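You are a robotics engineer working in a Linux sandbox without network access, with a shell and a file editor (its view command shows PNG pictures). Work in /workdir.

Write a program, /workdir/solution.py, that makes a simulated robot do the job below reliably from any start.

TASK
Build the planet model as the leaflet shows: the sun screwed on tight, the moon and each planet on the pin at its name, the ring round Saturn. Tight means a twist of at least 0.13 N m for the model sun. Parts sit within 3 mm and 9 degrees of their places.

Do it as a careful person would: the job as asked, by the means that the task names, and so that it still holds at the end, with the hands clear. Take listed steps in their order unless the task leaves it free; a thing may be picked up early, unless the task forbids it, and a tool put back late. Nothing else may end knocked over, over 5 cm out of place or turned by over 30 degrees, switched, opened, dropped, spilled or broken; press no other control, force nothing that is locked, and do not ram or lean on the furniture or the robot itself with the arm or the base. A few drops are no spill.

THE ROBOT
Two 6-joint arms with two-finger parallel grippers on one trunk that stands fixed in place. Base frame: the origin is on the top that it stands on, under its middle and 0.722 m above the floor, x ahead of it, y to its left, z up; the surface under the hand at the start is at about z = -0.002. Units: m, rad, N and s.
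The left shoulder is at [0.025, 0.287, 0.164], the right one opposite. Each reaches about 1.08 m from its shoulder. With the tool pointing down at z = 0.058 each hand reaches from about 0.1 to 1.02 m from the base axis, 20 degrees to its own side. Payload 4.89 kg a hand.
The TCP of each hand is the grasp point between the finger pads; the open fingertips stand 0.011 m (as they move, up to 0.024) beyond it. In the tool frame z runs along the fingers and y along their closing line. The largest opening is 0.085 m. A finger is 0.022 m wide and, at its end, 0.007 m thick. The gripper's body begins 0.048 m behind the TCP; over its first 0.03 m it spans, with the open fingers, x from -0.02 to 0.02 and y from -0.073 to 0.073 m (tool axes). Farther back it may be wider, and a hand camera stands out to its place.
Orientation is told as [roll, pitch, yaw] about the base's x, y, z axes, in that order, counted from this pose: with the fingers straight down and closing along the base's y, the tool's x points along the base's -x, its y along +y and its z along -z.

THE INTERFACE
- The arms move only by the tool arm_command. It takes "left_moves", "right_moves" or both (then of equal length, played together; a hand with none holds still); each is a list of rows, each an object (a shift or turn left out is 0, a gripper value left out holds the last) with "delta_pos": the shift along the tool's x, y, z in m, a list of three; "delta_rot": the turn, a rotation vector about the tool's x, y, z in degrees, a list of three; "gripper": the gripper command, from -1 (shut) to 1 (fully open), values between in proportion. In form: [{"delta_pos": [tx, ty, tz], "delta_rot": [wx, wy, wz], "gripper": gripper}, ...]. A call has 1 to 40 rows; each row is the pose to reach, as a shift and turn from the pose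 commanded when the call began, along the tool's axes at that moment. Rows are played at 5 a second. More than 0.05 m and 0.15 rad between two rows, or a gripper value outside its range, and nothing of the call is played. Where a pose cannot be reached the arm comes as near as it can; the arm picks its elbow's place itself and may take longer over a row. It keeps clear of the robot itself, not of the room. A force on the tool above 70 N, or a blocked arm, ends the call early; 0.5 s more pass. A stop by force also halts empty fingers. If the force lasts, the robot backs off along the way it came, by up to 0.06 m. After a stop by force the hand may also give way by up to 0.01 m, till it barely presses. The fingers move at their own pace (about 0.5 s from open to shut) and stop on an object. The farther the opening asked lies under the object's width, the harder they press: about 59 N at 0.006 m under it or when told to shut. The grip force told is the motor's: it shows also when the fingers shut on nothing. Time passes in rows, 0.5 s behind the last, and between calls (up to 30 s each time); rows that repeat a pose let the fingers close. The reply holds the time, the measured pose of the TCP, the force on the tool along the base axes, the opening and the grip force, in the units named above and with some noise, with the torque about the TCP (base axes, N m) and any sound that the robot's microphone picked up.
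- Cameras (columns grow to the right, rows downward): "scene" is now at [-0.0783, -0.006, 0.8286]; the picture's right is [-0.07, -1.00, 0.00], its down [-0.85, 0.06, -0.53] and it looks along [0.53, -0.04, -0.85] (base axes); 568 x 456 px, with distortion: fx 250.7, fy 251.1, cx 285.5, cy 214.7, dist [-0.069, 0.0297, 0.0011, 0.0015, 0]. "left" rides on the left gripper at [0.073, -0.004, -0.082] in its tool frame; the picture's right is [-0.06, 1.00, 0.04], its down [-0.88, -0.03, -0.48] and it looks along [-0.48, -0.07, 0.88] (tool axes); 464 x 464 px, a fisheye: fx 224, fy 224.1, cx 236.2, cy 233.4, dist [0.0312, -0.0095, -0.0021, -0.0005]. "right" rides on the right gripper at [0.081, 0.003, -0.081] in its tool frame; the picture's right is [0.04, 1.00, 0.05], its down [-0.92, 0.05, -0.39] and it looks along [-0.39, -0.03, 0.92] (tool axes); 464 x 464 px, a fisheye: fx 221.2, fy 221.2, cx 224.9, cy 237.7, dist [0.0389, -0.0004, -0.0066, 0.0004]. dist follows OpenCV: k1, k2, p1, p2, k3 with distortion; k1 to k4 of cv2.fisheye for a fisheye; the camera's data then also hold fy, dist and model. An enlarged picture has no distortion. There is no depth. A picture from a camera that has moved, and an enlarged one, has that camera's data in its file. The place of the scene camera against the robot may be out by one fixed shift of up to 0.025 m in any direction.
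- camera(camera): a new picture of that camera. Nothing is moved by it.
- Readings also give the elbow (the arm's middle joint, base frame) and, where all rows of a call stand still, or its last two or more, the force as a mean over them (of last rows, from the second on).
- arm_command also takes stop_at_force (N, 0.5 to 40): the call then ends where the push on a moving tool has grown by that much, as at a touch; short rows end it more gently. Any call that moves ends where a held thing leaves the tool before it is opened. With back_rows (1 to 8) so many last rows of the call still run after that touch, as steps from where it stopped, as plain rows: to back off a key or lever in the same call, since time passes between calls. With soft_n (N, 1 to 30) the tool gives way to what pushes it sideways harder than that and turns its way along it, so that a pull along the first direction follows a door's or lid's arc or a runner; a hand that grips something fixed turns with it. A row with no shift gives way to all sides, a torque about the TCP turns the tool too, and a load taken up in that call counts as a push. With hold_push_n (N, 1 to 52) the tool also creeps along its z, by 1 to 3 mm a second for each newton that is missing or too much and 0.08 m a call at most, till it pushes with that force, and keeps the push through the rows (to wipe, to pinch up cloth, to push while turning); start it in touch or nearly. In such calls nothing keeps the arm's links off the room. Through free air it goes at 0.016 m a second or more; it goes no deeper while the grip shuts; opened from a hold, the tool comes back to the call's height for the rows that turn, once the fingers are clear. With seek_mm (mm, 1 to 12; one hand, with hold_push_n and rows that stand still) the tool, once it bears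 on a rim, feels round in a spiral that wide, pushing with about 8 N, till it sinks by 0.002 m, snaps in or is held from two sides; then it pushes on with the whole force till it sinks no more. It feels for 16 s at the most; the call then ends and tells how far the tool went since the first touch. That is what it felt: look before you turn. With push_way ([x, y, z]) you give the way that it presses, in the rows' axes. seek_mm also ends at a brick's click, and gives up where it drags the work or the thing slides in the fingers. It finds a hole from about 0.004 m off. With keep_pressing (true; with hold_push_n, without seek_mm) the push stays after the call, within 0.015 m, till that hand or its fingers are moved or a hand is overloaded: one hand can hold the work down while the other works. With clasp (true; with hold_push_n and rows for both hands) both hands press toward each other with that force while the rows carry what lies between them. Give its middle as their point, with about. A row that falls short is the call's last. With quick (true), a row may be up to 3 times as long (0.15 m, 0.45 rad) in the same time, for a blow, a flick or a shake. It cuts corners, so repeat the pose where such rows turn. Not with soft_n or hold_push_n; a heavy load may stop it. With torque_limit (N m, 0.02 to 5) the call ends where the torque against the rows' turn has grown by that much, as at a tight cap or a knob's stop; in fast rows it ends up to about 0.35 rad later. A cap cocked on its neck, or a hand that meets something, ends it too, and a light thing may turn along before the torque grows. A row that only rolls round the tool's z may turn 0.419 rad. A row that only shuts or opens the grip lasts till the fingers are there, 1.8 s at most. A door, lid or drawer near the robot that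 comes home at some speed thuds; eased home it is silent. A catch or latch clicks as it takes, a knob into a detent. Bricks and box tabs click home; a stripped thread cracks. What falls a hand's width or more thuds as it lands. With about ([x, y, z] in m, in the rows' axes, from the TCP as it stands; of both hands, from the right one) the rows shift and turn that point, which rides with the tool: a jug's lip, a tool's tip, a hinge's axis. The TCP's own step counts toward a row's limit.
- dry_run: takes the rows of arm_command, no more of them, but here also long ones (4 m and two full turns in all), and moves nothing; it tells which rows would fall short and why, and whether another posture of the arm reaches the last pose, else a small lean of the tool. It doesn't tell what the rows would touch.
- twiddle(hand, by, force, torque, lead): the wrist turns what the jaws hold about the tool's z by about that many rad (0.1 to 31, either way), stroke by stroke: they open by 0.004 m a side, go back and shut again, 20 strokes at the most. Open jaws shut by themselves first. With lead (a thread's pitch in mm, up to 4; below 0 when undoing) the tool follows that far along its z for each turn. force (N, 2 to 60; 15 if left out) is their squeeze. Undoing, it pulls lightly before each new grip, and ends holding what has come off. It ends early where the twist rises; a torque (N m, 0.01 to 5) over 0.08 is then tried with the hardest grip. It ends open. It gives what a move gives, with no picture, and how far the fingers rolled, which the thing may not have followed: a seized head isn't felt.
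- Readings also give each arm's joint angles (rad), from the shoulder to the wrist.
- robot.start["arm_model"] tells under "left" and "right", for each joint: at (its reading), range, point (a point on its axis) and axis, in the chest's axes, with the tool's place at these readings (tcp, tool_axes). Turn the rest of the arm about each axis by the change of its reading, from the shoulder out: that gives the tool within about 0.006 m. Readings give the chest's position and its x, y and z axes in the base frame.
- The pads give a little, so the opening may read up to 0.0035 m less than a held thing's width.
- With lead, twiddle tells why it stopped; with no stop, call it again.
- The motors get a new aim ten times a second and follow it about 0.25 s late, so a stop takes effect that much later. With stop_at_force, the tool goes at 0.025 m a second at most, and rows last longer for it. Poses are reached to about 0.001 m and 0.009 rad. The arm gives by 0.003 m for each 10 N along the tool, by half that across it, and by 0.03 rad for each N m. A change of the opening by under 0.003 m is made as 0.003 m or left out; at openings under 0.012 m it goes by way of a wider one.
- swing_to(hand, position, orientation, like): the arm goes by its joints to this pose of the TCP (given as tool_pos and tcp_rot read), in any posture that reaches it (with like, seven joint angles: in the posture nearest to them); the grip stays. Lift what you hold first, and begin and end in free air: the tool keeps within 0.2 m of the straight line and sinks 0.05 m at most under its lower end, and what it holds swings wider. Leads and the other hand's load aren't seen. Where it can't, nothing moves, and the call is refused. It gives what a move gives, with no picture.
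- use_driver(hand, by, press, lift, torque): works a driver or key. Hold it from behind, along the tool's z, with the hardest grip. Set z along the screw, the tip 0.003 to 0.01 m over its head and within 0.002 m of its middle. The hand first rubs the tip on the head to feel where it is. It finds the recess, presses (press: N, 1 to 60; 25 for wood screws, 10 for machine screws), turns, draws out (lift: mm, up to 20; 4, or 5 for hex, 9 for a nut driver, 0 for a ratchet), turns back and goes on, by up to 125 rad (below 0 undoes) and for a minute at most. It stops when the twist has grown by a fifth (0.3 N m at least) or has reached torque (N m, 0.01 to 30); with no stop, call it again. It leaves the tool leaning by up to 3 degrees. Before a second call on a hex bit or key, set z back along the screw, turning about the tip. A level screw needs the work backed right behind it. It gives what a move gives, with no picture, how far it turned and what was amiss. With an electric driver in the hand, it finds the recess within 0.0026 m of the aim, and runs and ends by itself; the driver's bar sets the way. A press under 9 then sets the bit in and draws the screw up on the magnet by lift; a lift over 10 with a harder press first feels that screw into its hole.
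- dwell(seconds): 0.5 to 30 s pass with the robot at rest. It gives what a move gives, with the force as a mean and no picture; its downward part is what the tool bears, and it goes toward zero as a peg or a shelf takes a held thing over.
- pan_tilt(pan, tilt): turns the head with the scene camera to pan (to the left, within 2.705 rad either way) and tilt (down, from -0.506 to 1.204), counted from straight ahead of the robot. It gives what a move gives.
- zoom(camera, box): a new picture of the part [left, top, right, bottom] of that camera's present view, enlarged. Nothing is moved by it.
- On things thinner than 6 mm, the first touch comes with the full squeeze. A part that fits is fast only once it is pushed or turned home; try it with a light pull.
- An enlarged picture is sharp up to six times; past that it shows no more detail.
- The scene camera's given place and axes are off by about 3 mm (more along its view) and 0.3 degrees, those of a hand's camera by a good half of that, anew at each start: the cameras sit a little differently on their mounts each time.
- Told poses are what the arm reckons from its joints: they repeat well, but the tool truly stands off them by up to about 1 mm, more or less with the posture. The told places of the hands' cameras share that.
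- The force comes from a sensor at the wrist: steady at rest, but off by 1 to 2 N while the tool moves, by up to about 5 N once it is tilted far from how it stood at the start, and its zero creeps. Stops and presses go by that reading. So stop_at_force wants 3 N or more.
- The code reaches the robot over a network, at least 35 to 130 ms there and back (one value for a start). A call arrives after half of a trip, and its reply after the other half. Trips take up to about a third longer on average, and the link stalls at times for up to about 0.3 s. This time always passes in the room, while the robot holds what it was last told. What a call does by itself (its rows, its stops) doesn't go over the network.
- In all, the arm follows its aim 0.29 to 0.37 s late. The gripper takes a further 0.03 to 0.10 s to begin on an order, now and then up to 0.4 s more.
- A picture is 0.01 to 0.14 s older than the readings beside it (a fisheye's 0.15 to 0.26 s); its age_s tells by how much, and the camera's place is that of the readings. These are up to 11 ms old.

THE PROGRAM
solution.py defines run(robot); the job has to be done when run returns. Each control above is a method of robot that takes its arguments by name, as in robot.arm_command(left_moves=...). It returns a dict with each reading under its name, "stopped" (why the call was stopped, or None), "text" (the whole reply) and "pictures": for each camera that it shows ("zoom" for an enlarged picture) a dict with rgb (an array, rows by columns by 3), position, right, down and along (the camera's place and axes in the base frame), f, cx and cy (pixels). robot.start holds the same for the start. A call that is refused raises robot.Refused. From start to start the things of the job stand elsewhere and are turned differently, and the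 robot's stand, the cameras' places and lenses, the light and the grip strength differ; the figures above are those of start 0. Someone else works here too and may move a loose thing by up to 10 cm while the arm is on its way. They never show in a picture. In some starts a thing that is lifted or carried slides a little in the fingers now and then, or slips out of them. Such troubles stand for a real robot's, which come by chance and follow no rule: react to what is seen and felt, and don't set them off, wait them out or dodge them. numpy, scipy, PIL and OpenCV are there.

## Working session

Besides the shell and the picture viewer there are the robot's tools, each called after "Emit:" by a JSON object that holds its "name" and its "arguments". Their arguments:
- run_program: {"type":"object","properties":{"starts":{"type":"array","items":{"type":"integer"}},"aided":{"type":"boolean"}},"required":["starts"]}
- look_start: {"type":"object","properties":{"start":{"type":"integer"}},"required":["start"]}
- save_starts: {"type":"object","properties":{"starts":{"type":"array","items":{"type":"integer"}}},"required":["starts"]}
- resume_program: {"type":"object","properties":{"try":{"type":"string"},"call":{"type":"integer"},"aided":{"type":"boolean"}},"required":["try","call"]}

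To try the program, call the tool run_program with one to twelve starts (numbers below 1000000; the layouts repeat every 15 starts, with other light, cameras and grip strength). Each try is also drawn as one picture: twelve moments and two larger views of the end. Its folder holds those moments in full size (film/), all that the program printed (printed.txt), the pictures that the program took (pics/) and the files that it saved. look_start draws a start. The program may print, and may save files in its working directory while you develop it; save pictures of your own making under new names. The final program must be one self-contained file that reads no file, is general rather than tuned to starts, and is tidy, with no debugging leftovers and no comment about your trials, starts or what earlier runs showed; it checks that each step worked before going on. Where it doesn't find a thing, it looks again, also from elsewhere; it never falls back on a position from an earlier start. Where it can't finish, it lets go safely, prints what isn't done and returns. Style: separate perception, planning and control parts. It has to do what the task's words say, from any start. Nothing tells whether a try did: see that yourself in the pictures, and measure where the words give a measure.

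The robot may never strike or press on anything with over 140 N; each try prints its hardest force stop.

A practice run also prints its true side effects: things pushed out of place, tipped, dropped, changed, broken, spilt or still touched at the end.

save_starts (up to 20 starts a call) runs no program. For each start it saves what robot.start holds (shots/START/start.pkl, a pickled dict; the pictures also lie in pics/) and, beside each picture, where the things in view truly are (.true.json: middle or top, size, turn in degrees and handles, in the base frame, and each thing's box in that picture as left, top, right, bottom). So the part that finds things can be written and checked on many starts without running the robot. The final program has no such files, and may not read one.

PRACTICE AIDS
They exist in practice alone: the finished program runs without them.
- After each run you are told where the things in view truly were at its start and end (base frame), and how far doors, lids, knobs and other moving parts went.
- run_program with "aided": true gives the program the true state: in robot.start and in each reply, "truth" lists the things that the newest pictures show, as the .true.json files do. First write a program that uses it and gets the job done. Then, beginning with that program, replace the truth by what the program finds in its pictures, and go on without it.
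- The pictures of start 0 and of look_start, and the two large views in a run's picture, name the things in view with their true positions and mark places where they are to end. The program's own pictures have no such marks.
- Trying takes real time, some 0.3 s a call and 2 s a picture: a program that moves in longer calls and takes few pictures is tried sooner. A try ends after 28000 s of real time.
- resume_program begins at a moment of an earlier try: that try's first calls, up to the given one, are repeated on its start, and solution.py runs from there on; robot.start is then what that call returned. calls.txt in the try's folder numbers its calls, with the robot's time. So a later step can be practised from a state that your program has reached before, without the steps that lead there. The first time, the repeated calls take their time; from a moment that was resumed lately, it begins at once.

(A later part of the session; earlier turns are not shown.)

```bash
cd /workdir; ls runs/022_start31; wc -l src/*.py; cat runs/022_start31/printed.txt | tail -30; cat dev/x_balls.py; cat dev/trace.py
```

```text
calls.txt
data.pkl
film
film.png
log.txt
pics
printed.txt
solution.py
  224 src/a_head.py
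  290 src/b_kit.py
   82 src/c_hand.py
  167 src/d_view.py
  107 src/e_base.py
  191 src/f_parts.py
  307 src/g_plan.py
  146 src/h_control.py
  397 src/i_job.py
 1911 total
Trouble: Mercury is nowhere to be seen.
Stopped: a move was refused: row 1 steps farther than a row can; nothing moved.
Not mounted: Mercury, Venus, Earth, moon, Mars, the rod of Jupiter, the rod of Saturn, the rod of Uranus, the rod of Neptune, Jupiter, Saturn, Uranus, Neptune, the ring.


def experiment(st, robot):
    rng = np.random.default_rng(int(robot.start['left_tool_pos'][0] * 1e5) + 5)
    mount = Builder.mount; done = []
    def mnt(self, part):
        arm, sc = self.arm, self.scene
        if part not in done and all(o.mounted for o in sc.under(part)) and rng.random() < SHARE:
            self.grip(part)
            arm.go(self.planner.above(arm.pose, UNSEATED), stride=4 * MM)
            spot = sc.board.to_room([rng.uniform(-0.12, 0.12), -0.095, part.form.foot + rng.uniform(0.02, 0.03)])
            hold = self.rig.hold
            pose = self.planner.setting(replace(hold, axis=turn((0, -0.8, 0)) @ -UP), arm.pose, spot) or self.planner.setting(hold, arm.pose, spot + 0.04 * UP)
            self.rig.travel(self.planner.above(pose, 0))
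            st['P']('FAULT', part.name); self.let_go(part); arm.set_opening(FULL_OPENING); arm.rest(2)
            part.centre, part.doubtful = spot, True
        done.append(part)
        mount(self, part)
    Builder.mount = mnt
SHARE = 1.0


_run = run
def run(robot):
    import pickle, time, traceback
    log = open('log.txt', 'w'); real = robot; raw = []; st = dict(n=0, depth=0, truth={}, t=0); events = []
    def P(*a): print('  ' * st['depth'] + ' '.join(map(str, a)), file=log, flush=True)
    def mm(v): return (np.asarray(v) * 1000).round(1).tolist()
    def fmt(x):
        if isinstance(x, Part): return x.name
        if isinstance(x, Pose): return f'Pose({mm(x.pos)},{x.yaw:.2f},{np.degrees(norm(x.lean)):.0f})'
        if isinstance(x, Base): return f'Base({mm(x.centre)},{np.degrees(x.yaw):.2f},{x.scale:.4f})'
        if isinstance(x, Slab): return f'Slab({mm(x.centre)},{np.degrees(x.yaw):.2f})'
        if isinstance(x, Hold): return f'Hold({x.part.name},{mm(x.centre)},{x.axis.round(3).tolist()})'
        if isinstance(x, Sighting): return f'Seen({mm(x.centre)},{x.axis.round(3).tolist()},{x.merit:.2f})'
        if isinstance(x, np.ndarray): return str(mm(x)) if x.size < 7 else '..'
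        if isinstance(x, View): return f'v{x.n}'
        if isinstance(x, (tuple, list)): return '(' + ','.join(map(fmt, x[:8])) + ')'
        if isinstance(x, (float, np.floating)): return f'{x:.4g}'
        return str(x) if isinstance(x, (int, str, bool, np.bool_, type(None))) else ''
    def note(tr):
        for t in tr:
            old = st['truth'].setdefault(t['name'], [])
            new = (t['centre'], t.get('tilt'))
            if not any(norm(np.subtract(o[0], new[0])) < 0.0009 and o[1] == new[1] for o in old):
                if old and ('model' in t['name'] or 'rod' in t['name'] or 'ring' in t['name'] or 'leaflet' in t['name']): P('   TRUTH', t['name'], t['centre'], 'tilt', t.get('tilt'), 'yaw', t.get('yaw'), t.get('foot_top_z'))
                old.append(new); del old[:-(3 if 'rod' in t['name'] else 1)]
    class Spy:
        def __getattr__(s, n):
            a = getattr(real, n)
            if n in ('start', 'Refused'): return a
            def f(**k):
                r = a(**k); st['n'] += 1
                if 'left_tool_pos' in r:
                    st['t'] = r['time']; h = 'right' if 'right_moves' in k else 'left'
                    ex = [l for l in r['text'].split('\n') if not l.startswith(('left_', 'right_', 'time', 'chest', 'head', 'left joints', 'right joints'))]
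                    P(f"#{st['n']} {r['time']} {n[:5]}", *[(len(b) if 'moves' in a else f'{a[:4]}={b}') for a, b in k.items() if a not in ('push_way', 'seconds', 'hand')], mm(r[h + '_tool_pos']), 'F', r[h + '_contact_force'], 'w', mm(r[h + '_gripper_width']), 'T', r[h + '_ft_torque'][2], *[l.replace('(left hand): the force on the tool changed by as much as was asked; the commanded pose now lies on the row\'s line, as far along as the tool got','FORCE') for l in ex])
                held = None
                if 'truth' in r and r.get('left_gripper_force', 0) > 10 and 'b' in st:
                    ax = Rotation.from_euler('xyz', r['left_tcp_rot']).as_matrix() @ FINGERS_DOWN
                    c = [(norm((np.subtract(t['centre'], r['left_tool_pos']) @ ax - (0, 0, 0.02)) * (1, 1, 0.6)), i) for i, t in enumerate(r['truth']) if 'base' not in t['name']]
                    if c and min(c)[0] < 0.05 and r['left_gripper_width'] > 0.003:
                        held = r['truth'][min(c)[1]]; loc = np.subtract(held['centre'], r['left_tool_pos']) @ ax
                        o = st.get('held')
                        if o is None or o[0] != held['name']: P('   HELD', held['name'], mm(loc), held.get('tilt')); st['held'] = (held['name'], loc, held.get('tilt') or 0)
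                        elif norm(o[1] - loc) > 0.0017 or abs((held.get('tilt') or 0) - o[2]) > 1: P('   SLID', held['name'], mm(o[1]), o[2], '->', mm(loc), held.get('tilt')); st['held'] = (held['name'], loc, held.get('tilt') or 0)
                elif 'left_gripper_force' in r: st['held'] = None
                note([t for t in r.get('truth', []) if t is not held])
                if 'truth' in r: st['last'] = r['truth']
                return r
            return f
    note(real.start.get('truth', []))
    init = View.__init__
    def rec(self, *a):
        init(self, *a); self.n = len(raw); raw.append((cv2.imencode('.png', a[0])[1], astuple(a[1]), astuple(a[2]), a[3].opening, st['b'].eye.place, st.get('last'), np.array(a[4])))
    View.__init__ = rec
    def traced(f, name):
        def g(*a, **k):
            if a and isinstance(a[0], (Builder, Scout)): st['b'] = a[0].rig
            leaf = not (a and isinstance(a[0], (Builder, Scout))); t = time.process_time()
            if not leaf: P('>', name, *map(fmt, a[1:]))
            st['depth'] += 1
            try: r = f(*a, **k)
            except Trouble as e: P('TROUBLE', e); raise
            finally: st['depth'] -= 1
            if leaf: P('=', name, *map(fmt, a), '->', fmt(r), f'({time.process_time() - t:.1f}s)')
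            elif r is not None: P('<', name, fmt(r))
            return r
        return g
    st['P'] = P; spy = Spy()
    if 'experiment' in globals(): experiment(st, spy)
    for C in (Builder, Scout):
      for n, f in list(vars(C).items()):
        if callable(f) and n not in ('__init__', 'viewpoint', 'look', 'look_round', 'holds', 'check_grip', 'build', 'mount'): setattr(C, n, traced(f, n))
    for n in ('grasp', 'parking'): setattr(Planner, n, traced(getattr(Planner, n), n))
    for n in ('spot_base', 'recognise_base', 'calibrate', 'find_board', 'track_base', 'find_near', 'find_racked', 'find_fallen', 'find_lie', 'find_held', 'find_shown'): globals()[n] = traced(globals()[n], n)
    try: _run(spy)
    finally:
        b = st.get('b'); sc = b and b.scene
        pickle.dump(dict(raw=raw, base=sc and astuple(sc.base), board=sc and astuple(sc.board), err=b and b.eye.mount_error), open('data.pkl', 'wb'))
```

```bash
cd /workdir; cat src/i_job.py
```

```text
# ======================================================================================
# The job: finding things
# ======================================================================================

class Scout:
    """Carries the camera about and keeps the scene up to date."""
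    WORK_CENTRE = np.array([0.45, -0.05, 0.0])
    STRAY = 2.5 * MM    # how far a mounted part may seem to be from its seat

    def __init__(self, rig):
        self.rig, self.eye, self.reach = rig, rig.eye, rig.reach

    @property
    def scene(self):
        return self.rig.scene

    def viewpoint(self, target, height, side, tilt=0.0):
        """A pose over the target with the camera on one side of it, counted from outward."""
        towards = bearing(self.reach.outward(target)) + side
        pos = target + height * (UP + np.tan(tilt) * heading(towards))
        pose = self.reach.nearest(tilted(pos, towards + np.pi, -tilt))
        if self.rig.planner:
            rise = max(0.0, -self.rig.planner.headroom(pose, self.rig.hand))
            pose = self.rig.planner.above(pose, rise)
        return self.reach.unwound(pose)

    def look(self, target, radius, but=None):
        """A view of the target, in which the base and all parts but one may hide things."""
        return self.eye.look(target, radius, self.scene.bulks(but), self.scene.base)

    def look_round(self, target, radius, height, sides, tilt=0.0, at=None):
        """Views of the target, or of a part at it, from those of the sides that the arm gets to."""
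        views = []
        for side in sides:
            try:
                pose = self.viewpoint(target, height, side, tilt)
                if not self.eye.covers(pose, target):
                    pose = self.viewpoint(target, height, side)
                self.rig.travel(pose)
                views.append(self.look(target, radius, at) if at else self.eye.look(target, radius))
            except Trouble:
                continue
        return views

    def find_base(self):
        """The base, a view of it, and wide views of what is round it."""
        for shift, side in (((0, 0, 0), 1.6), ((0.1, 0.25, 0), 2.6), ((0.2, -0.15, 0), -1.6)):
            near = self.WORK_CENTRE + shift
            wide = self.look_round(near, 0.4, 0.33, [side])
            rough = spot_base(wide, near)
            views = self.look_round(rough.centre, 0.19, 0.25, [1.6])
            base = recognise_base(views, rough)
            if base:
                return base, views, wide + [self.eye.look(base.centre, 0.45)]
        raise Trouble("the base of the model is nowhere to be seen")

    def explore(self):
        """Find the base, true the camera on it, and find the board and the parts."""
        base, views, wide = self.find_base()
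        views += self.look_round(base.centre, 0.13, 0.12, (0.4, 2.6), tilt=0.45)
        views += self.look_round(base.centre, 0.09, 0.08, (3.6, 5.7, 1.5))
        base, self.eye.mount_error = calibrate(views, base)
        self.rig.scene = Scene(base, find_board(wide, base), kit_parts(base.scale))
        self.rig.planner = Planner(self.reach, self.scene, self.eye.place)
        self.survey()

    def survey(self):
        """Find the parts that wait in their racks, the large ones first."""
        scene, views = self.scene, []
        for end in (-1, 1):
            middle = scene.board.to_room([0.34 * end * scene.board.size[0], 0, 0])
            views += self.look_round(middle, 0.15, 0.17, (0.4, 1.9, 4.5)[::end])
        spots = grid(scene.board.centre, 0.45, 2 * MM)
        spots = spots[(scene.board.beyond(spots) < 0) & (scene.base.beyond(spots) > 0)]
        waiting = [part for part in scene.parts if not part.mounted]
        for part in sorted(waiting, key=lambda part: -part.form.radius - part.form.foot):
            seen = find_racked(views, part, spots)
            if seen:
                part.centre, part.axis = seen.centre, UP
                spot = seen.centre * LEVEL + scene.board.centre * UP
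                scene.racks[part] = part.form.rack_bulk(spot, heading(scene.board.yaw))
                spots = spots[norm(spots - spot) > part.form.radius + 5 * MM]

    def search(self, part):
        """Find a part that is not where it was: first near there, then all over."""
        scene = self.scene
        last = scene.board.centre if part.centre is None else part.centre
        known = [replace(part, centre=last),
                 replace(part, centre=scene.seat(part) + 3 * MM * UP, axis=UP)]
        part.centre = None
        stations = [scene.board.to_room([along, across, 0])
                    for along in (-0.6, -0.36, -0.12, 0.12, 0.36, 0.6)
                    for across in (-0.33, -0.11, 0.11, 0.33)]
        stations.sort(key=lambda spot: norm(spot - last) + max(0.0, scene.board.beyond(spot)))
        for station in [last * LEVEL + scene.board.centre * UP, *stations]:
            if scene.board.beyond(station) > 0.1 and not self.reach.allows(Pose(station, 0.0)):
                continue
            views = self.look_round(station, 0.16, 0.22, (0.4, 1.9, 4.5), at=part)
            spots = scene.open_spots(station, 0.18, 3 * MM)
            sightings = [find_racked(views, part, spots), find_fallen(views, part, spots),
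                         *(find_near(views, guess, 4 * MM, 4 * MM) for guess in known)]
            for seen in sorted(filter(None, sightings), key=lambda seen: -seen.merit):
                if self.examine(part, seen):
                    part.doubtful = False
                    part.tumbled = type(part.form) is Ball and slant(part.axis) == 0
                    return
        raise Trouble(f"{part.name} is nowhere to be seen")

    def examine(self, part, seen):
        """Take a close look from all round at how the part lies; returns whether it is there."""
        def believe(seen):
            found = seen and replace(part, centre=seen.centre, axis=seen.axis)
            found = found and self.scene.may_be(found)
            part.centre, part.axis = (seen.centre, seen.axis) if found else (None, UP)
            return found

        if not believe(seen):
            return False
        views = self.look_round(part.middle, part.form.extent + 8 * MM, 0.06,
                                (3.6, 5.2, 0.4, 2.0), tilt=0.35, at=part)
        return believe(find_lie(views, part))

    def sight_part(self, part):
        """Look at the part from where the hand hovers; returns how far it is from where it was."""
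        view = self.look(part.centre, part.form.extent + 13 * MM, part)
        seen = find_near([view], part, 8 * MM, 0)
        if not seen:
            raise Trouble(f"{part.name} is not where it was")
        shift, part.centre = seen.centre - part.centre, seen.centre
        return shift

    def sight_hold(self):
        """Look at how the part lies between the pads."""
        hold, pose = self.rig.hold, self.rig.arm.pose
        part = hold.part
        view = self.eye.look(pose.to_room(hold.centre), part.form.extent + 11 * MM)
        part.centre, part.axis = view.pose.to_room(hold.centre), view.pose.axes @ hold.axis
        seen = find_held(view, part)
        if seen:
            part.centre, part.axis = seen.centre, seen.axis
            self.rig.hold = Hold.of(view.pose, part)
        if norm(self.rig.hold.centre - hold.centre) > 4 * MM:
            raise Trouble(f"{part.name} has slid far in the fingers")

    def sight_underside(self):
        """Show the held ball to the other hand's camera, to see which way its hole points."""
        rig, hold, watching = self.rig, self.rig.hold, self.rig.WATCHING
        centre = watching.to_room(-1.2 * rig.idle_eye.place)
        lean = 0.8 * heading(watching.yaw + np.pi / 2)
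        poses = [self.reach.unwound(Pose(centre, watching.yaw + roll, lean))
                 for roll in (-0.5, 0.5, np.pi - 0.5, np.pi + 0.5)]
        poses = [pose.placing(hold.centre, centre) for pose in sorted(poses, key=lambda pose: pose.yaw)]
        rig.travel(poses[0])
        rig.idle_arm.go(watching)
        sightings = []
        try:
            for pose in poses:
                rig.arm.go(pose)
                view = rig.idle_eye.look(centre, hold.part.form.radius + 12 * MM)
                seen = find_shown(view, replace(hold.part, centre=centre))
                sightings.append(seen and replace(seen, axis=seen.axis @ rig.arm.pose.axes))
        finally:
            rig.idle_arm.go(rig.PARKED)
        seen = best_of(sightings)
        if seen:
            rig.hold, hold.part.tumbled = replace(hold, axis=seen.axis), False

    def sight_base(self, part):
        """Look at the base round the part's site, from where the hand hovers."""
        scene = self.scene
        base = track_base([self.look(scene.base.site(part.site), 0.07)], scene.base)
        if not base:
            self.inspect()
            raise Trouble("the base was not seen where it had been")
        scene.move_base(base)

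    def check_seat(self, part):
        self.sight_base(part)
        self.sight_part(part)
        if norm(part.centre - self.scene.seat(part)) > self.STRAY:
            raise Trouble(f"{part.name} does not sit in its place")

    def inspect(self):
        """Look the model over; a part that is off its seat counts as mounted no longer."""
        scene = self.scene
        views = self.look_round(scene.base.centre, 0.17, 0.2, (4.5, 0.4, 1.9))
        base = track_base(views, scene.base)
        if not base:
            base, views, wide = self.find_base()
            views += self.look_round(base.centre, 0.17, 0.2, (4.5, 0.4, 1.9))
            centre = base.centre * LEVEL + scene.base.centre * UP
            base = track_base(views, replace(base, centre=centre, size=scene.base.size))
            if not base:
                raise Trouble("the views of the base do not agree")
            scene.board = find_board(wide, base)
        scene.move_base(base)
        for site in SITES:
            for part in reversed(scene.parts):
                if part.site == site and part.centre is not None and scene.at_seat(part):
                    seen = find_near(views, part, 3 * MM, 2 * MM)
                    if seen and norm(seen.centre - scene.seat(part)) < self.STRAY:
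                        break
                    part.mounted, part.doubtful = False, True


# ======================================================================================
# The job: mounting the parts
# ======================================================================================

class Builder:
    """Mounts the parts one by one, and takes up again what goes wrong."""
    TOUCH, PUSH, SEATING = 7.0, 15.0, 21.0      # N
    SNUG, TIGHT = 0.08, 0.24                    # N m
    STROKE = 4.2                                # rad
    PROBES = np.array([(0, 0, 0), (1.5, 0, 0), (-1.5, 0, 0), (3, 0, 0), (-3, 0, 0), (0, 1.5, 0),
                       (0, -1.5, 0)]) * MM
    ROUNDS, ATTEMPTS = 2, 9

    def __init__(self, rig, scout):
        self.rig, self.scout, self.arm = rig, scout, rig.arm
        self.scene, self.planner = rig.scene, rig.planner

    def holds(self, part):
        return abs(self.arm.opening - part.form.width + MM) < 3 * MM

    def check_grip(self, part):
        if not self.holds(part):
            raise Trouble(f"{part.name} is not between the fingers")

    def grip(self, part):
        arm, planner = self.arm, self.planner
        grasp = planner.grasp(part)
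        self.rig.travel(planner.above(grasp))
        arm.set_opening(part.form.width + planner.JAW_GAP)
        grasp = grasp.moved(self.scout.sight_part(part))
        if arm.go(planner.above(grasp, UNSEATED), grasp, stride=5 * MM, stop_at_force=self.TOUCH):
            if norm(arm.pose.pos - grasp.pos) > 2 * MM:
                raise Trouble(f"the hand met something on its way to {part.name}")
        else:
            arm.settle(grasp)
        self.rig.hold = Hold.of(arm.pose, part)
        arm.set_opening(0)
        self.check_grip(part)

    def let_go(self, part):
        self.rig.hold = None
        self.arm.set_opening(part.form.width + self.planner.JAW_GAP)
        self.arm.go(self.planner.above(self.arm.pose), stride=0.015)

    def park(self, part, nested=False):
        """Leave the held part on a free spot of the board or in a nest, to take it anew."""
        arm, hold, scene = self.arm, self.rig.hold, self.scene
        part.centre = arm.pose.to_room(hold.centre)
        pose = self.planner.parking(hold, arm.pose,
                                    scene.nests() if nested else [scene.free_spot(part)])
        self.rig.travel(self.planner.above(pose, 20 * MM))
        arm.go(pose.moved(-10 * MM * UP), stride=MM, stop_at_force=4)
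        part.centre, part.axis = arm.pose.to_room(hold.centre), arm.pose.axes @ hold.axis
        part.doubtful |= not nested
        self.let_go(part)

    def insert(self, part, pose):
        """Carry the part onto its pin or into its hole; where it misses, lift it and try beside."""
        arm, engagement = self.arm, part.form.engagement
        self.rig.travel(self.planner.above(pose))
        self.check_grip(part)
        self.scout.sight_hold()
        self.scout.sight_base(part)
        home = self.rig.hold.righted(pose.yaw, self.scene.seat(part))

        def engaged():
            return arm.pose.pos[2] - home.pos[2] < (0.7 if part.screwed else 0.45) * engagement

        for probe in self.PROBES @ turn(home.yaw * UP).T:
            entry = home.moved(probe + (engagement + 4 * MM) * UP)
            arm.go(entry, stride=0.012)
            arm.settle(entry)
            self.check_grip(part)
            arm.go(home.moved(probe - 3 * MM * UP), stride=1.2 * MM, stop_at_force=self.TOUCH)
            if not engaged():
                arm.press_down(self.PUSH, 2)
            self.check_grip(part)
            if engaged():
                return
            arm.go(arm.pose.moved((engagement + 6 * MM) * UP), stride=4 * MM)
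        raise Trouble(f"{part.name} does not go onto its place")

    def screw_on(self, part):
        """Turn the sun down its thread stroke by stroke, then tighten it in small steps."""
        arm = self.arm
        over = self.scene.seat(part) + (fingertip_reach(part.form.width) - 8 * MM) * UP
        wound = Pose(over, bearing(self.rig.reach.outward(over)) + 2.5)
        snug = False
        for _ in range(10):
            arm.set_opening(part.form.width + self.planner.JAW_GAP)
            arm.go(Pose(over, arm.pose.yaw), wound)
            arm.settle(wound)
            arm.rest()
            slack = arm.twist
            arm.set_opening(0)
            self.check_grip(part)
            if snug and self.tighten(slack):
                return
            arm.press_down(5, 1)
            lead = THREAD_PITCH * self.STROKE / (2 * np.pi)
            unwound = replace(arm.pose.moved(-lead * UP), yaw=wound.yaw - self.STROKE)
            snug = arm.follow(arm.pose.steps_to(unwound, 1, 0.11), torque_limit=self.SNUG)
        raise Trouble("the sun does not get tight")

    def tighten(self, slack):
        """Turn on in small steps; returns whether the twist has got far enough above the slack."""
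        arm = self.arm
        for step in range(70):
            arm.follow([replace(arm.pose, yaw=arm.pose.yaw - 0.015)] * 3)
            if arm.twist - slack > self.TIGHT:
                return True
            if step > 3 and arm.twist - slack < 0.03:
                break
        return False

    def advance(self, part):
        """Mount the part, or else bring it to where it can be taken better."""
        arm = self.arm
        if part.centre is None or part.doubtful:
            self.scout.search(part)
        self.grip(part)
        if not self.scene.at_seat(part):
            arm.go(self.planner.above(arm.pose, UNSEATED), stride=4 * MM)
            self.check_grip(part)
            if part.tumbled:
                self.scout.sight_underside()
            pose = self.planner.setting(self.rig.hold, arm.pose, self.scene.seat(part))
            if pose is None:
                self.park(part, nested=type(part.form) is Ball)
                return
            self.insert(part, pose)
        self.rig.hold = None
        part.centre, part.axis = self.scene.seat(part), UP
        if part.screwed:
            self.screw_on(part)
        else:
            arm.press_down(self.SEATING, 2)
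        self.let_go(part)
        self.scout.check_seat(part)
        part.mounted = True

    def free_hand(self, part):
        """Open the hand; what it still holds is set down first."""
        arm, hold = self.arm, self.rig.hold
        arm.rest()
        if hold and arm.opening > 2.5 * MM:
            try:
                arm.go(self.planner.above(arm.pose, UNSEATED), stride=5 * MM)
                return self.park(part)
            except Trouble:
                arm.go(arm.pose.moved(-arm.pose.pos * UP), stride=4 * MM, stop_at_force=4)
        if hold:
            part.centre = arm.pose.to_room(hold.centre)
        return self.let_go(part)

    def mount(self, part):
        for _ in range(self.ATTEMPTS):
            if part.mounted or not all(other.mounted for other in self.scene.under(part)):
                return
            try:
                self.advance(part)
            except Trouble as trouble:
                print(f"Trouble: {trouble}.")
                if part.centre is None:
                    return
                part.doubtful = True
                self.free_hand(part)
                self.arm.set_opening(FULL_OPENING)
                self.scout.inspect()

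    def build(self):
        for _ in range(self.ROUNDS):
            for part in self.scene.parts:
                self.mount(part)
            self.arm.set_opening(FULL_OPENING)
            self.scout.inspect()
            if all(part.mounted for part in self.scene.parts):
                return


def run(robot):
    rig = Rig(robot)
    scout = Scout(rig)
    try:
        rig.raise_arms()
        scout.explore()
        Builder(rig, scout).build()
    except Trouble as trouble:
        print(f"Stopped: {trouble}.")
    parts = rig.scene.parts if rig.scene else kit_parts(1.0)
    missing = [part.name for part in parts if not part.mounted]
    print(f"Not mounted: {', '.join(missing)}." if missing else "The planet model is built.")
```

```bash
cd /workdir; cat src/a_head.py src/b_kit.py
```

```text
"""Builds the planet model that the leaflet shows.

The left arm does the work and looks with its own camera. The right arm is drawn back, since its
upper arm would push the leaflet if it reached out. For far parts the left hand leans outward.

Layout of this file: geometry, the kit, the hand, perception, planning, control, the job.
"""
from dataclasses import astuple, dataclass, field, replace
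from functools import cached_property, lru_cache
from itertools import product

import cv2
import numpy as np
from scipy.ndimage import gaussian_filter1d, map_coordinates
from scipy.spatial.transform import Rotation

# ======================================================================================
# Geometry
# ======================================================================================

MM = 1e-3
UP = np.array([0.0, 0.0, 1.0])
LEVEL = np.array([1.0, 1.0, 0.0])
FINGERS_DOWN = np.diag([-1.0, 1.0, -1.0])


class Trouble(Exception):
    """A step did not go as it should."""


def norm(vectors):
    return np.linalg.norm(vectors, axis=-1)


def unit(vectors):
    return vectors / np.maximum(norm(vectors), 1e-12)[..., None]


def wrap(angle):
    return (angle + np.pi) % (2 * np.pi) - np.pi


def heading(angle):
    """Level unit vector(s) at that angle from the x axis."""
    return np.stack([np.cos(angle), np.sin(angle), np.zeros_like(angle, float)], -1)


def bearing(vector):
    return np.arctan2(vector[1], vector[0])


def turn(rotation_vector):
    return cv2.Rodrigues(np.asarray(rotation_vector, float))[0]


def rotation_vector(matrix):
    return Rotation.from_matrix(matrix).as_rotvec()


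def turn_between(start, end):
    """Rotation vector of the shortest turn from one unit vector to another."""
    across = np.cross(start, end)
    return unit(across) * np.arctan2(norm(across), start @ end)


def slant(axis):
    """The angle between unit vector(s) and the upright."""
    return np.arccos(np.clip(axis[..., 2], -1, 1))


def spheres(centres, radius):
    """Spheres as rows of x, y, z and radius."""
    return np.c_[centres, np.full(len(centres), radius)]


def gaps(some, others, along=(1, 1, 1)):
    """The table of gaps between some spheres and others, measured along the chosen axes."""
    return norm((some[:, None, :3] - others[:, :3]) * along) - some[:, 3:] - others[:, 3]


def grid(centre, span, step):
    """Points of a level square grid that lie within span of the centre."""
    ticks = step * np.arange(-int(span / step), int(span / step) + 1)
    offsets = np.stack(np.meshgrid(ticks, ticks, [0.0]), -1).reshape(-1, 3)
    return centre + offsets[norm(offsets) <= span]


def directions(count):
    """Unit vectors spread evenly over the sphere."""
    heights = np.linspace(1, -1, count)[:, None]
    return np.sqrt(1 - heights ** 2) * heading(2.4 * np.arange(count)) + heights * UP


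@dataclass(frozen=True)
class Pose:
    """A pose of the TCP: fingers down, turned by yaw, then tipped by the rotation vector lean."""
    pos: np.ndarray
    yaw: float
    lean: np.ndarray = field(default_factory=lambda: np.zeros(3))

    @classmethod
    def of(cls, pos, axes, yaw_near=0.0):
        lean = turn_between(-UP, axes[:, 2])
        yaw = bearing(-turn(-lean) @ axes[:, 0])
        return cls(np.asarray(pos, float), yaw_near + wrap(yaw - yaw_near), lean)

    @cached_property
    def axes(self):
        return turn(self.lean) @ turn(self.yaw * UP) @ FINGERS_DOWN

    def moved(self, shift):
        return replace(self, pos=self.pos + shift)

    def to_room(self, points):
        return self.pos + points @ self.axes.T

    def to_tool(self, points):
        return (points - self.pos) @ self.axes

    def placing(self, tool_point, room_point):
        """The pose with these axes that puts a point of the tool at a point of the room."""
        return self.moved(room_point - self.to_room(tool_point))

    def steps_to(self, goal, stride, swing=0.13):
        """Poses on the straight way to the goal, at most stride and swing apart."""
        turning = abs(goal.yaw - self.yaw) + norm(goal.lean - self.lean)
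        count = int(max(norm(goal.pos - self.pos) / stride, turning / swing)) + 1
        return [Pose(self.pos + share * (goal.pos - self.pos),
                     self.yaw + share * (goal.yaw - self.yaw),
                     self.lean + share * (goal.lean - self.lean))
                for share in np.arange(1, count + 1) / count]


@dataclass(frozen=True)
class Slab:
    """A level rectangle: the top of the board or of the model's base."""
    centre: np.ndarray
    yaw: float
    size: np.ndarray

    def to_room(self, points):
        return self.centre + np.asarray(points) @ turn(self.yaw * UP).T

    def to_slab(self, points):
        return (points - self.centre) @ turn(self.yaw * UP)

    def beyond(self, points):
        """How far points lie outside the rectangle, seen from above; below zero inside it."""
        return (np.abs(self.to_slab(points)[..., :2]) - self.size / 2).max(-1)

    def hides(self, points, eye):
        depth = self.centre[2] - points[..., 2:]
        crossings = points + (eye - points) * depth / (eye[2] - points[..., 2:])
        return (depth[..., 0] > 3 * MM) & (self.beyond(crossings) < 0)


@dataclass(frozen=True)
class Contour:
    """Points on the edges of a thing, the edges' directions, and which of the points can be seen.

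    Those marked as drawn lie on a thin bright line instead of a step. Leading array axes count
    places at which the thing is tried.
    """
    points: np.ndarray
    tangents: np.ndarray
    shown: np.ndarray
    drawn: np.ndarray

    @classmethod
    def of(cls, points, tangents):
        everywhere = np.ones(points.shape[:-1], bool)
        return cls(points, np.broadcast_to(tangents, points.shape), everywhere, ~everywhere)

    @classmethod
    def circle(cls, centre, radius, axis, count):
        first = unit(np.cross(axis, (0.8, 0.6, -0.1)))[..., None, :]
        second = np.cross(axis[..., None, :], first)
        angles = np.linspace(0, 2 * np.pi, count, endpoint=False)[:, None]
        spokes = np.cos(angles) * first + np.sin(angles) * second
        return cls.of(centre[..., None, :] + np.asarray(radius)[..., None, None] * spokes,
                      np.cos(angles) * second - np.sin(angles) * first)

    @classmethod
    def rim(cls, centre, radius, normal, eye, count):
        """What shows of the rim of a cylinder's end, whose face looks along the normal."""
        rim = cls.circle(centre, radius, normal, count)
        near = ((rim.points - centre[..., None, :]) * (eye - rim.points)).sum(-1) > 0
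        return rim.only(near | ((eye - rim.points) @ normal > 0))

    @classmethod
    def segment(cls, start, end, count):
        return cls.of(np.linspace(start, end, count, axis=-2), unit(end - start)[..., None, :])

    @classmethod
    def sphere(cls, centre, radius, eye, count):
        sine = radius / norm(eye - centre)
        return cls.circle(centre + (eye - centre) * np.asarray(sine ** 2)[..., None],
                          radius * np.sqrt(1 - sine ** 2), unit(eye - centre), count)

    @classmethod
    def flanks(cls, start, end, radius, eye, count):
        """The two sides of a cylinder, unless it is seen end on."""
        across = np.cross(unit(end - start), eye - start)
        side = radius * unit(across)
        flanks = (cls.segment(start + side, end + side, count // 2)
                  + cls.segment(start - side, end - side, count // 2))
        return flanks.only(np.asarray(norm(across) > 3 * radius)[..., None])

    def only(self, shown):
        return replace(self, shown=self.shown & shown)

    def behind(self, centre, radius, eye):
        """Which of the points a sphere hides from the eye."""
        sight = unit(eye - self.points)
        offset = centre[..., None, :] - self.points
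        return ((offset * sight).sum(-1) > 0) & (norm(np.cross(offset, sight)) < radius)

    def __add__(self, other):
        return Contour(np.concatenate([self.points, other.points], -2),
                       np.concatenate([self.tangents, other.tangents], -2),
                       np.concatenate([self.shown, other.shown], -1),
                       np.concatenate([self.drawn, other.drawn], -1))


# ======================================================================================
# The kit, at its nominal size; the size of the one at hand is measured on its base
# ======================================================================================

BOARD_SIZE = np.array([800, 320]) * MM
BOARD_HEIGHT = 9 * MM
BASE_SIZE = np.array([330, 180]) * MM
BASE_HEIGHT = 20 * MM
POST_SITES = {"sun": (-123, 0), "Mercury": (-75, -45), "Venus": (-53, 48), "Earth": (-21, -30),
              "moon": (8, -68), "Mars": (3, 45)}
HOLE_SITES = {"Jupiter": (43, -40), "Saturn": (73, 45), "Uranus": (111, -45), "Neptune": (140, 30)}
SITES = {name: np.array([*site, 0]) * MM for name, site in {**POST_SITES, **HOLE_SITES}.items()}
POST_HEIGHT, POST_RADIUS, SUN_POST_RADIUS = 18 * MM, 4.4 * MM, 8 * MM
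PIN_HEIGHT, PIN_RADIUS, STUD_RADIUS = 9 * MM, 2.5 * MM, 4 * MM
HOLE_DEPTH, HOLE_RADIUS = 15 * MM, 6.25 * MM
THREAD_PITCH = 1.25 * MM
WOOD = (150, 105, 45)


@dataclass(frozen=True)
class Form:
    """The shape of a part, measured from its centre: the point of its axis where it is gripped."""
    radius: float
    foot: float     # from the centre down to the underside
    rack: float     # height of the underside over the board while the part waits there
    waist = 0.0     # from the centre up to the middle of the body

    def scaled(self, scale):
        return type(self)(*(scale * length for length in astuple(self)))

    def bared(self):
        """The shape as it shows when it stands in no hole."""
        return self

    def plain(self):
        """The shape to look for when it is not known which way the part lies."""
        return self.bared()

    def height(self, axis):
        """How high the centre lies over a level floor when the axis points this way."""
        return self.foot * abs(axis[2]) + self.radius * norm(axis * LEVEL)

    def resting_axes(self):
        """The axes with which to look for the part after a fall."""
        return [UP]

    @property
    def width(self):
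        return 2 * self.radius

    @property
    def extent(self):
        """The radius that a picture from above has to cover."""
        return max(self.width / 2, 0.7 * self.foot)


@dataclass(frozen=True)
class Ball(Form):
    """A sphere with a small flat underneath, in which the hole for the pin lies."""
    engagement = PIN_HEIGHT

    def plain(self):
        return Ball(self.radius, self.radius, self.rack)

    def height(self, axis):
        past_flat = slant(axis) - np.arccos(self.foot / self.radius)
        return self.radius * np.cos(min(past_flat, 0.0))

    def contour(self, centre, axis, eye, count):
        outline = Contour.sphere(centre, self.radius, eye, count)
        return outline.only((centre[..., None, :] - outline.points) @ axis < self.foot)

    def face(self, centre, axis, eye):
        """Points at which the eye sees the part's colour."""
        return (Contour.sphere(centre, 0.35 * self.radius, eye, 4)
                + Contour.sphere(centre, 0.7 * self.radius, eye, 7)).points

    def bulk(self, centre, axis):
        """Spheres, as rows of x, y, z and radius, that fill the part."""
        return spheres([centre], self.width / 2)

    def rack_bulk(self, spot, along):
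        """Spheres that fill what the part waits on at this spot of the board."""
        return spheres([spot + self.rack * UP], self.rack)


@dataclass(frozen=True)
class Underside(Form):
    """Of a ball, only the disc of bare wood round the mouth of its hole."""
    mouth: float

    def contour(self, centre, axis, eye, count):
        return (Contour.circle(centre - self.foot * axis, self.radius, axis, count)
                + Contour.circle(centre - self.foot * axis, self.mouth, axis, count))

    def face(self, centre, axis, eye):
        outer, inner = np.split(self.contour(centre, axis, eye, 9).points, 2, -2)
        return (outer + inner) / 2


@dataclass(frozen=True)
class FlangedBall(Ball):
    """A ball with a ledge just under its equator, on which the ring comes to lie."""
    flange: float
    ledge: float    # from the centre down to the top of the flange, which is as thick

    @property
    def width(self):
        return 2 * self.flange

    @property
    def shelf(self):
        """From the centre up to where the next part lies."""
        return -self.ledge

    def height(self, axis):
        return max(super().height(axis),
                   self.flange * norm(axis * LEVEL) + 1.5 * self.ledge * axis[2])

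    def contour(self, centre, axis, eye, count):
        dome = super().contour(centre, axis, eye, count)
        rim = (Contour.rim(centre - self.ledge * axis, self.flange, axis, eye, count)
               + Contour.rim(centre - 2 * self.ledge * axis, self.flange, -axis, eye, count))
        return (dome.only((centre[..., None, :] - dome.points) @ axis < self.ledge)
                + rim.only(~rim.behind(centre, self.radius, eye)))


@dataclass(frozen=True)
class Rod(Form):
    """A round rod with a pin on its shoulder."""
    neck: float = 10 * MM   # from the centre up to the shoulder
    pin_radius: float = PIN_RADIUS
    pin_height: float = PIN_HEIGHT
    sunk: float = HOLE_DEPTH
    engagement = HOLE_DEPTH

    @property
    def shelf(self):
        return self.neck

    @property
    def waist(self):
        return (self.neck - self.foot) / 2

    def bared(self):
        return replace(self, sunk=0.0)

    def resting_axes(self):
        level = heading(np.radians(np.arange(0, 360, 12)))
        return [UP, *level[:15], *unit(level + 0.45 * UP)]

    def contour(self, centre, axis, eye, count):
        shoulder, end = centre + self.neck * axis, centre - (self.foot - self.sunk) * axis
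        return (Contour.flanks(shoulder, end, self.radius, eye, count)
                + Contour.rim(shoulder, self.radius, axis, eye, count // 2)
                + Contour.rim(end, 0.92 * self.radius, -axis, eye, count // 3).only(not self.sunk)
                + pin_contour(shoulder, self.pin_radius, self.pin_height, axis, eye, count // 3))

    def face(self, centre, axis, eye):
        return np.linspace(centre + self.neck * axis / 2, centre - self.foot * axis / 2, 7, axis=-2)

    def bulk(self, centre, axis):
        heights = np.linspace(self.radius / 2 - self.foot, self.neck + self.pin_height / 2, 9)
        return spheres(centre + heights[:, None] * axis, 1.1 * self.radius)

    def rack_bulk(self, spot, along):
        offsets = np.array([-9, 0, 9])[:, None] * MM * along
        return spheres(spot + offsets + 7 * MM * UP, 15 * MM)


@dataclass(frozen=True)
class Ring(Form):
    """A flat ring."""
    bore: float
    engagement = 14 * MM

    def resting_axes(self):
        return directions(80)[:14]

    def contour(self, centre, axis, eye, count):
        top = centre + self.foot * axis
        return (Contour.circle(top, self.radius, axis, count)
                + Contour.circle(top, self.bore, axis, count // 2)
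                + Contour.rim(centre - self.foot * axis, self.radius, -axis, eye, count))

    def face(self, centre, axis, eye):
        return Contour.circle(centre + self.foot * axis, (self.radius + self.bore) / 2, axis,
                              11).points

    def bulk(self, centre, axis):
        middle = Contour.circle(centre, (self.radius + self.bore) / 2, axis, 16)
        return spheres(middle.points, (self.radius - self.bore) / 2)

    def rack_bulk(self, spot, along):
        return spheres(grid(spot + self.rack / 2 * UP, self.bore, 9 * MM), self.rack)


def pin_contour(shoulder, radius, height, axis, eye, count):
    """The flanks of a pin, up to where its tip tapers."""
    return Contour.flanks(shoulder + 0.15 * height * axis, shoulder + 0.75 * height * axis, radius,
                          eye, count)


@dataclass(eq=False)
class Part:
    """A part of the model, and what is known of where it is."""
    name: str
    site: str
    form: Form
    colour: tuple
    centre: np.ndarray = None
    axis: np.ndarray = field(default_factory=lambda: UP)
    doubtful: bool = False      # it may have moved since it was last seen
    tumbled: bool = False       # it has lain loose, and its hole has not been seen since
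    mounted: bool = False

    @property
    def screwed(self):
        return self.name == "sun"

    @property
    def middle(self):
        return self.centre + self.form.waist * self.axis

    def bulk(self):
        return self.form.bulk(self.centre, self.axis)


def kit_parts(scale):
    """The parts in the order of the leaflet's steps."""
    def ball(name, radius, foot, colour, rack=7):
        return Part(name, name, Ball(radius, foot, rack).scaled(scale * MM), colour)

    def rod(site, foot):
        return Part(f"the rod of {site}", site, Rod(6 * MM, foot * MM, 3 * MM).scaled(scale), WOOD)

    return [ball("sun", 27, 24, (225, 165, 25), rack=0),
            ball("Mercury", 9.25, 7.75, (125, 122, 120)),
            ball("Venus", 12.5, 11, (210, 185, 135)),
            ball("Earth", 13.5, 11.9, (45, 100, 165)),
            ball("moon", 8, 5.8, (205, 205, 205)),
            ball("Mars", 11, 9.35, (200, 80, 40)),
            rod("Jupiter", 65), rod("Saturn", 65), rod("Uranus", 38), rod("Neptune", 38),
            ball("Jupiter", 23.5, 20.9, (200, 160, 105)),
            Part("Saturn", "Saturn", FlangedBall(19, 16.9, 7, 21.9, 2).scaled(scale * MM),
                 (225, 200, 120)),
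            ball("Uranus", 15.5, 13.8, (115, 205, 195)),
            ball("Neptune", 15, 13.3, (85, 70, 200)),
            Part("the ring", "Saturn", Ring(28.75, 2, 8, 19.5).scaled(scale * MM), (225, 190, 65))]


class Base(Slab):
    """The top of the model's base, with its orbits, posts and holes."""

    @property
    def scale(self):
        return self.size[0] / BASE_SIZE[0]

    def site(self, name, height=0.0):
        """The point at a nominal height over the place that bears this name."""
        return self.to_room(self.scale * (SITES[name] + height * UP))

    def contour(self, eye, taken=()):
        """What shows of the base, but for the posts and holes at the sites that are taken."""
        corners = self.to_room(np.array([(1, 1, 0), (-1, 1, 0), (-1, -1, 0), (1, -1, 0)])
                               * np.r_[self.size / 2, 0])
        pieces = [Contour.segment(start, end, 40).only(np.cross(end - start, eye - start)[2] > 0)
                  for start, end in zip(corners, np.roll(corners, -1, 0))]
        for name in SITES:
            if name not in ("sun", "moon"):
                radius = norm(self.site(name) - self.site("sun"))
                count = int(norm(SITES[name] - SITES["sun"]) / MM)
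                orbit = Contour.circle(self.site("sun"), radius, UP, count)
                pieces.append(replace(orbit, drawn=orbit.shown)
                              .only(self.beyond(orbit.points) < -5 * MM))
            if name not in taken:
                pieces.append(self.site_contour(name, eye, 16))
        return sum(pieces[1:], pieces[0])

    def site_contour(self, name, eye, count):
        if name in HOLE_SITES:
            return Contour.circle(self.site(name), self.scale * HOLE_RADIUS, UP, 2 * count)
        post, pin = (SUN_POST_RADIUS, STUD_RADIUS) if name == "sun" else (POST_RADIUS, PIN_RADIUS)
        shoulder = self.site(name, POST_HEIGHT)
        return (Contour.circle(shoulder, self.scale * post, UP, count)
                + Contour.flanks(shoulder, self.site(name), self.scale * post, eye, count)
                + pin_contour(shoulder, self.scale * pin, self.scale * PIN_HEIGHT, UP, eye,
                              count // 2))
```

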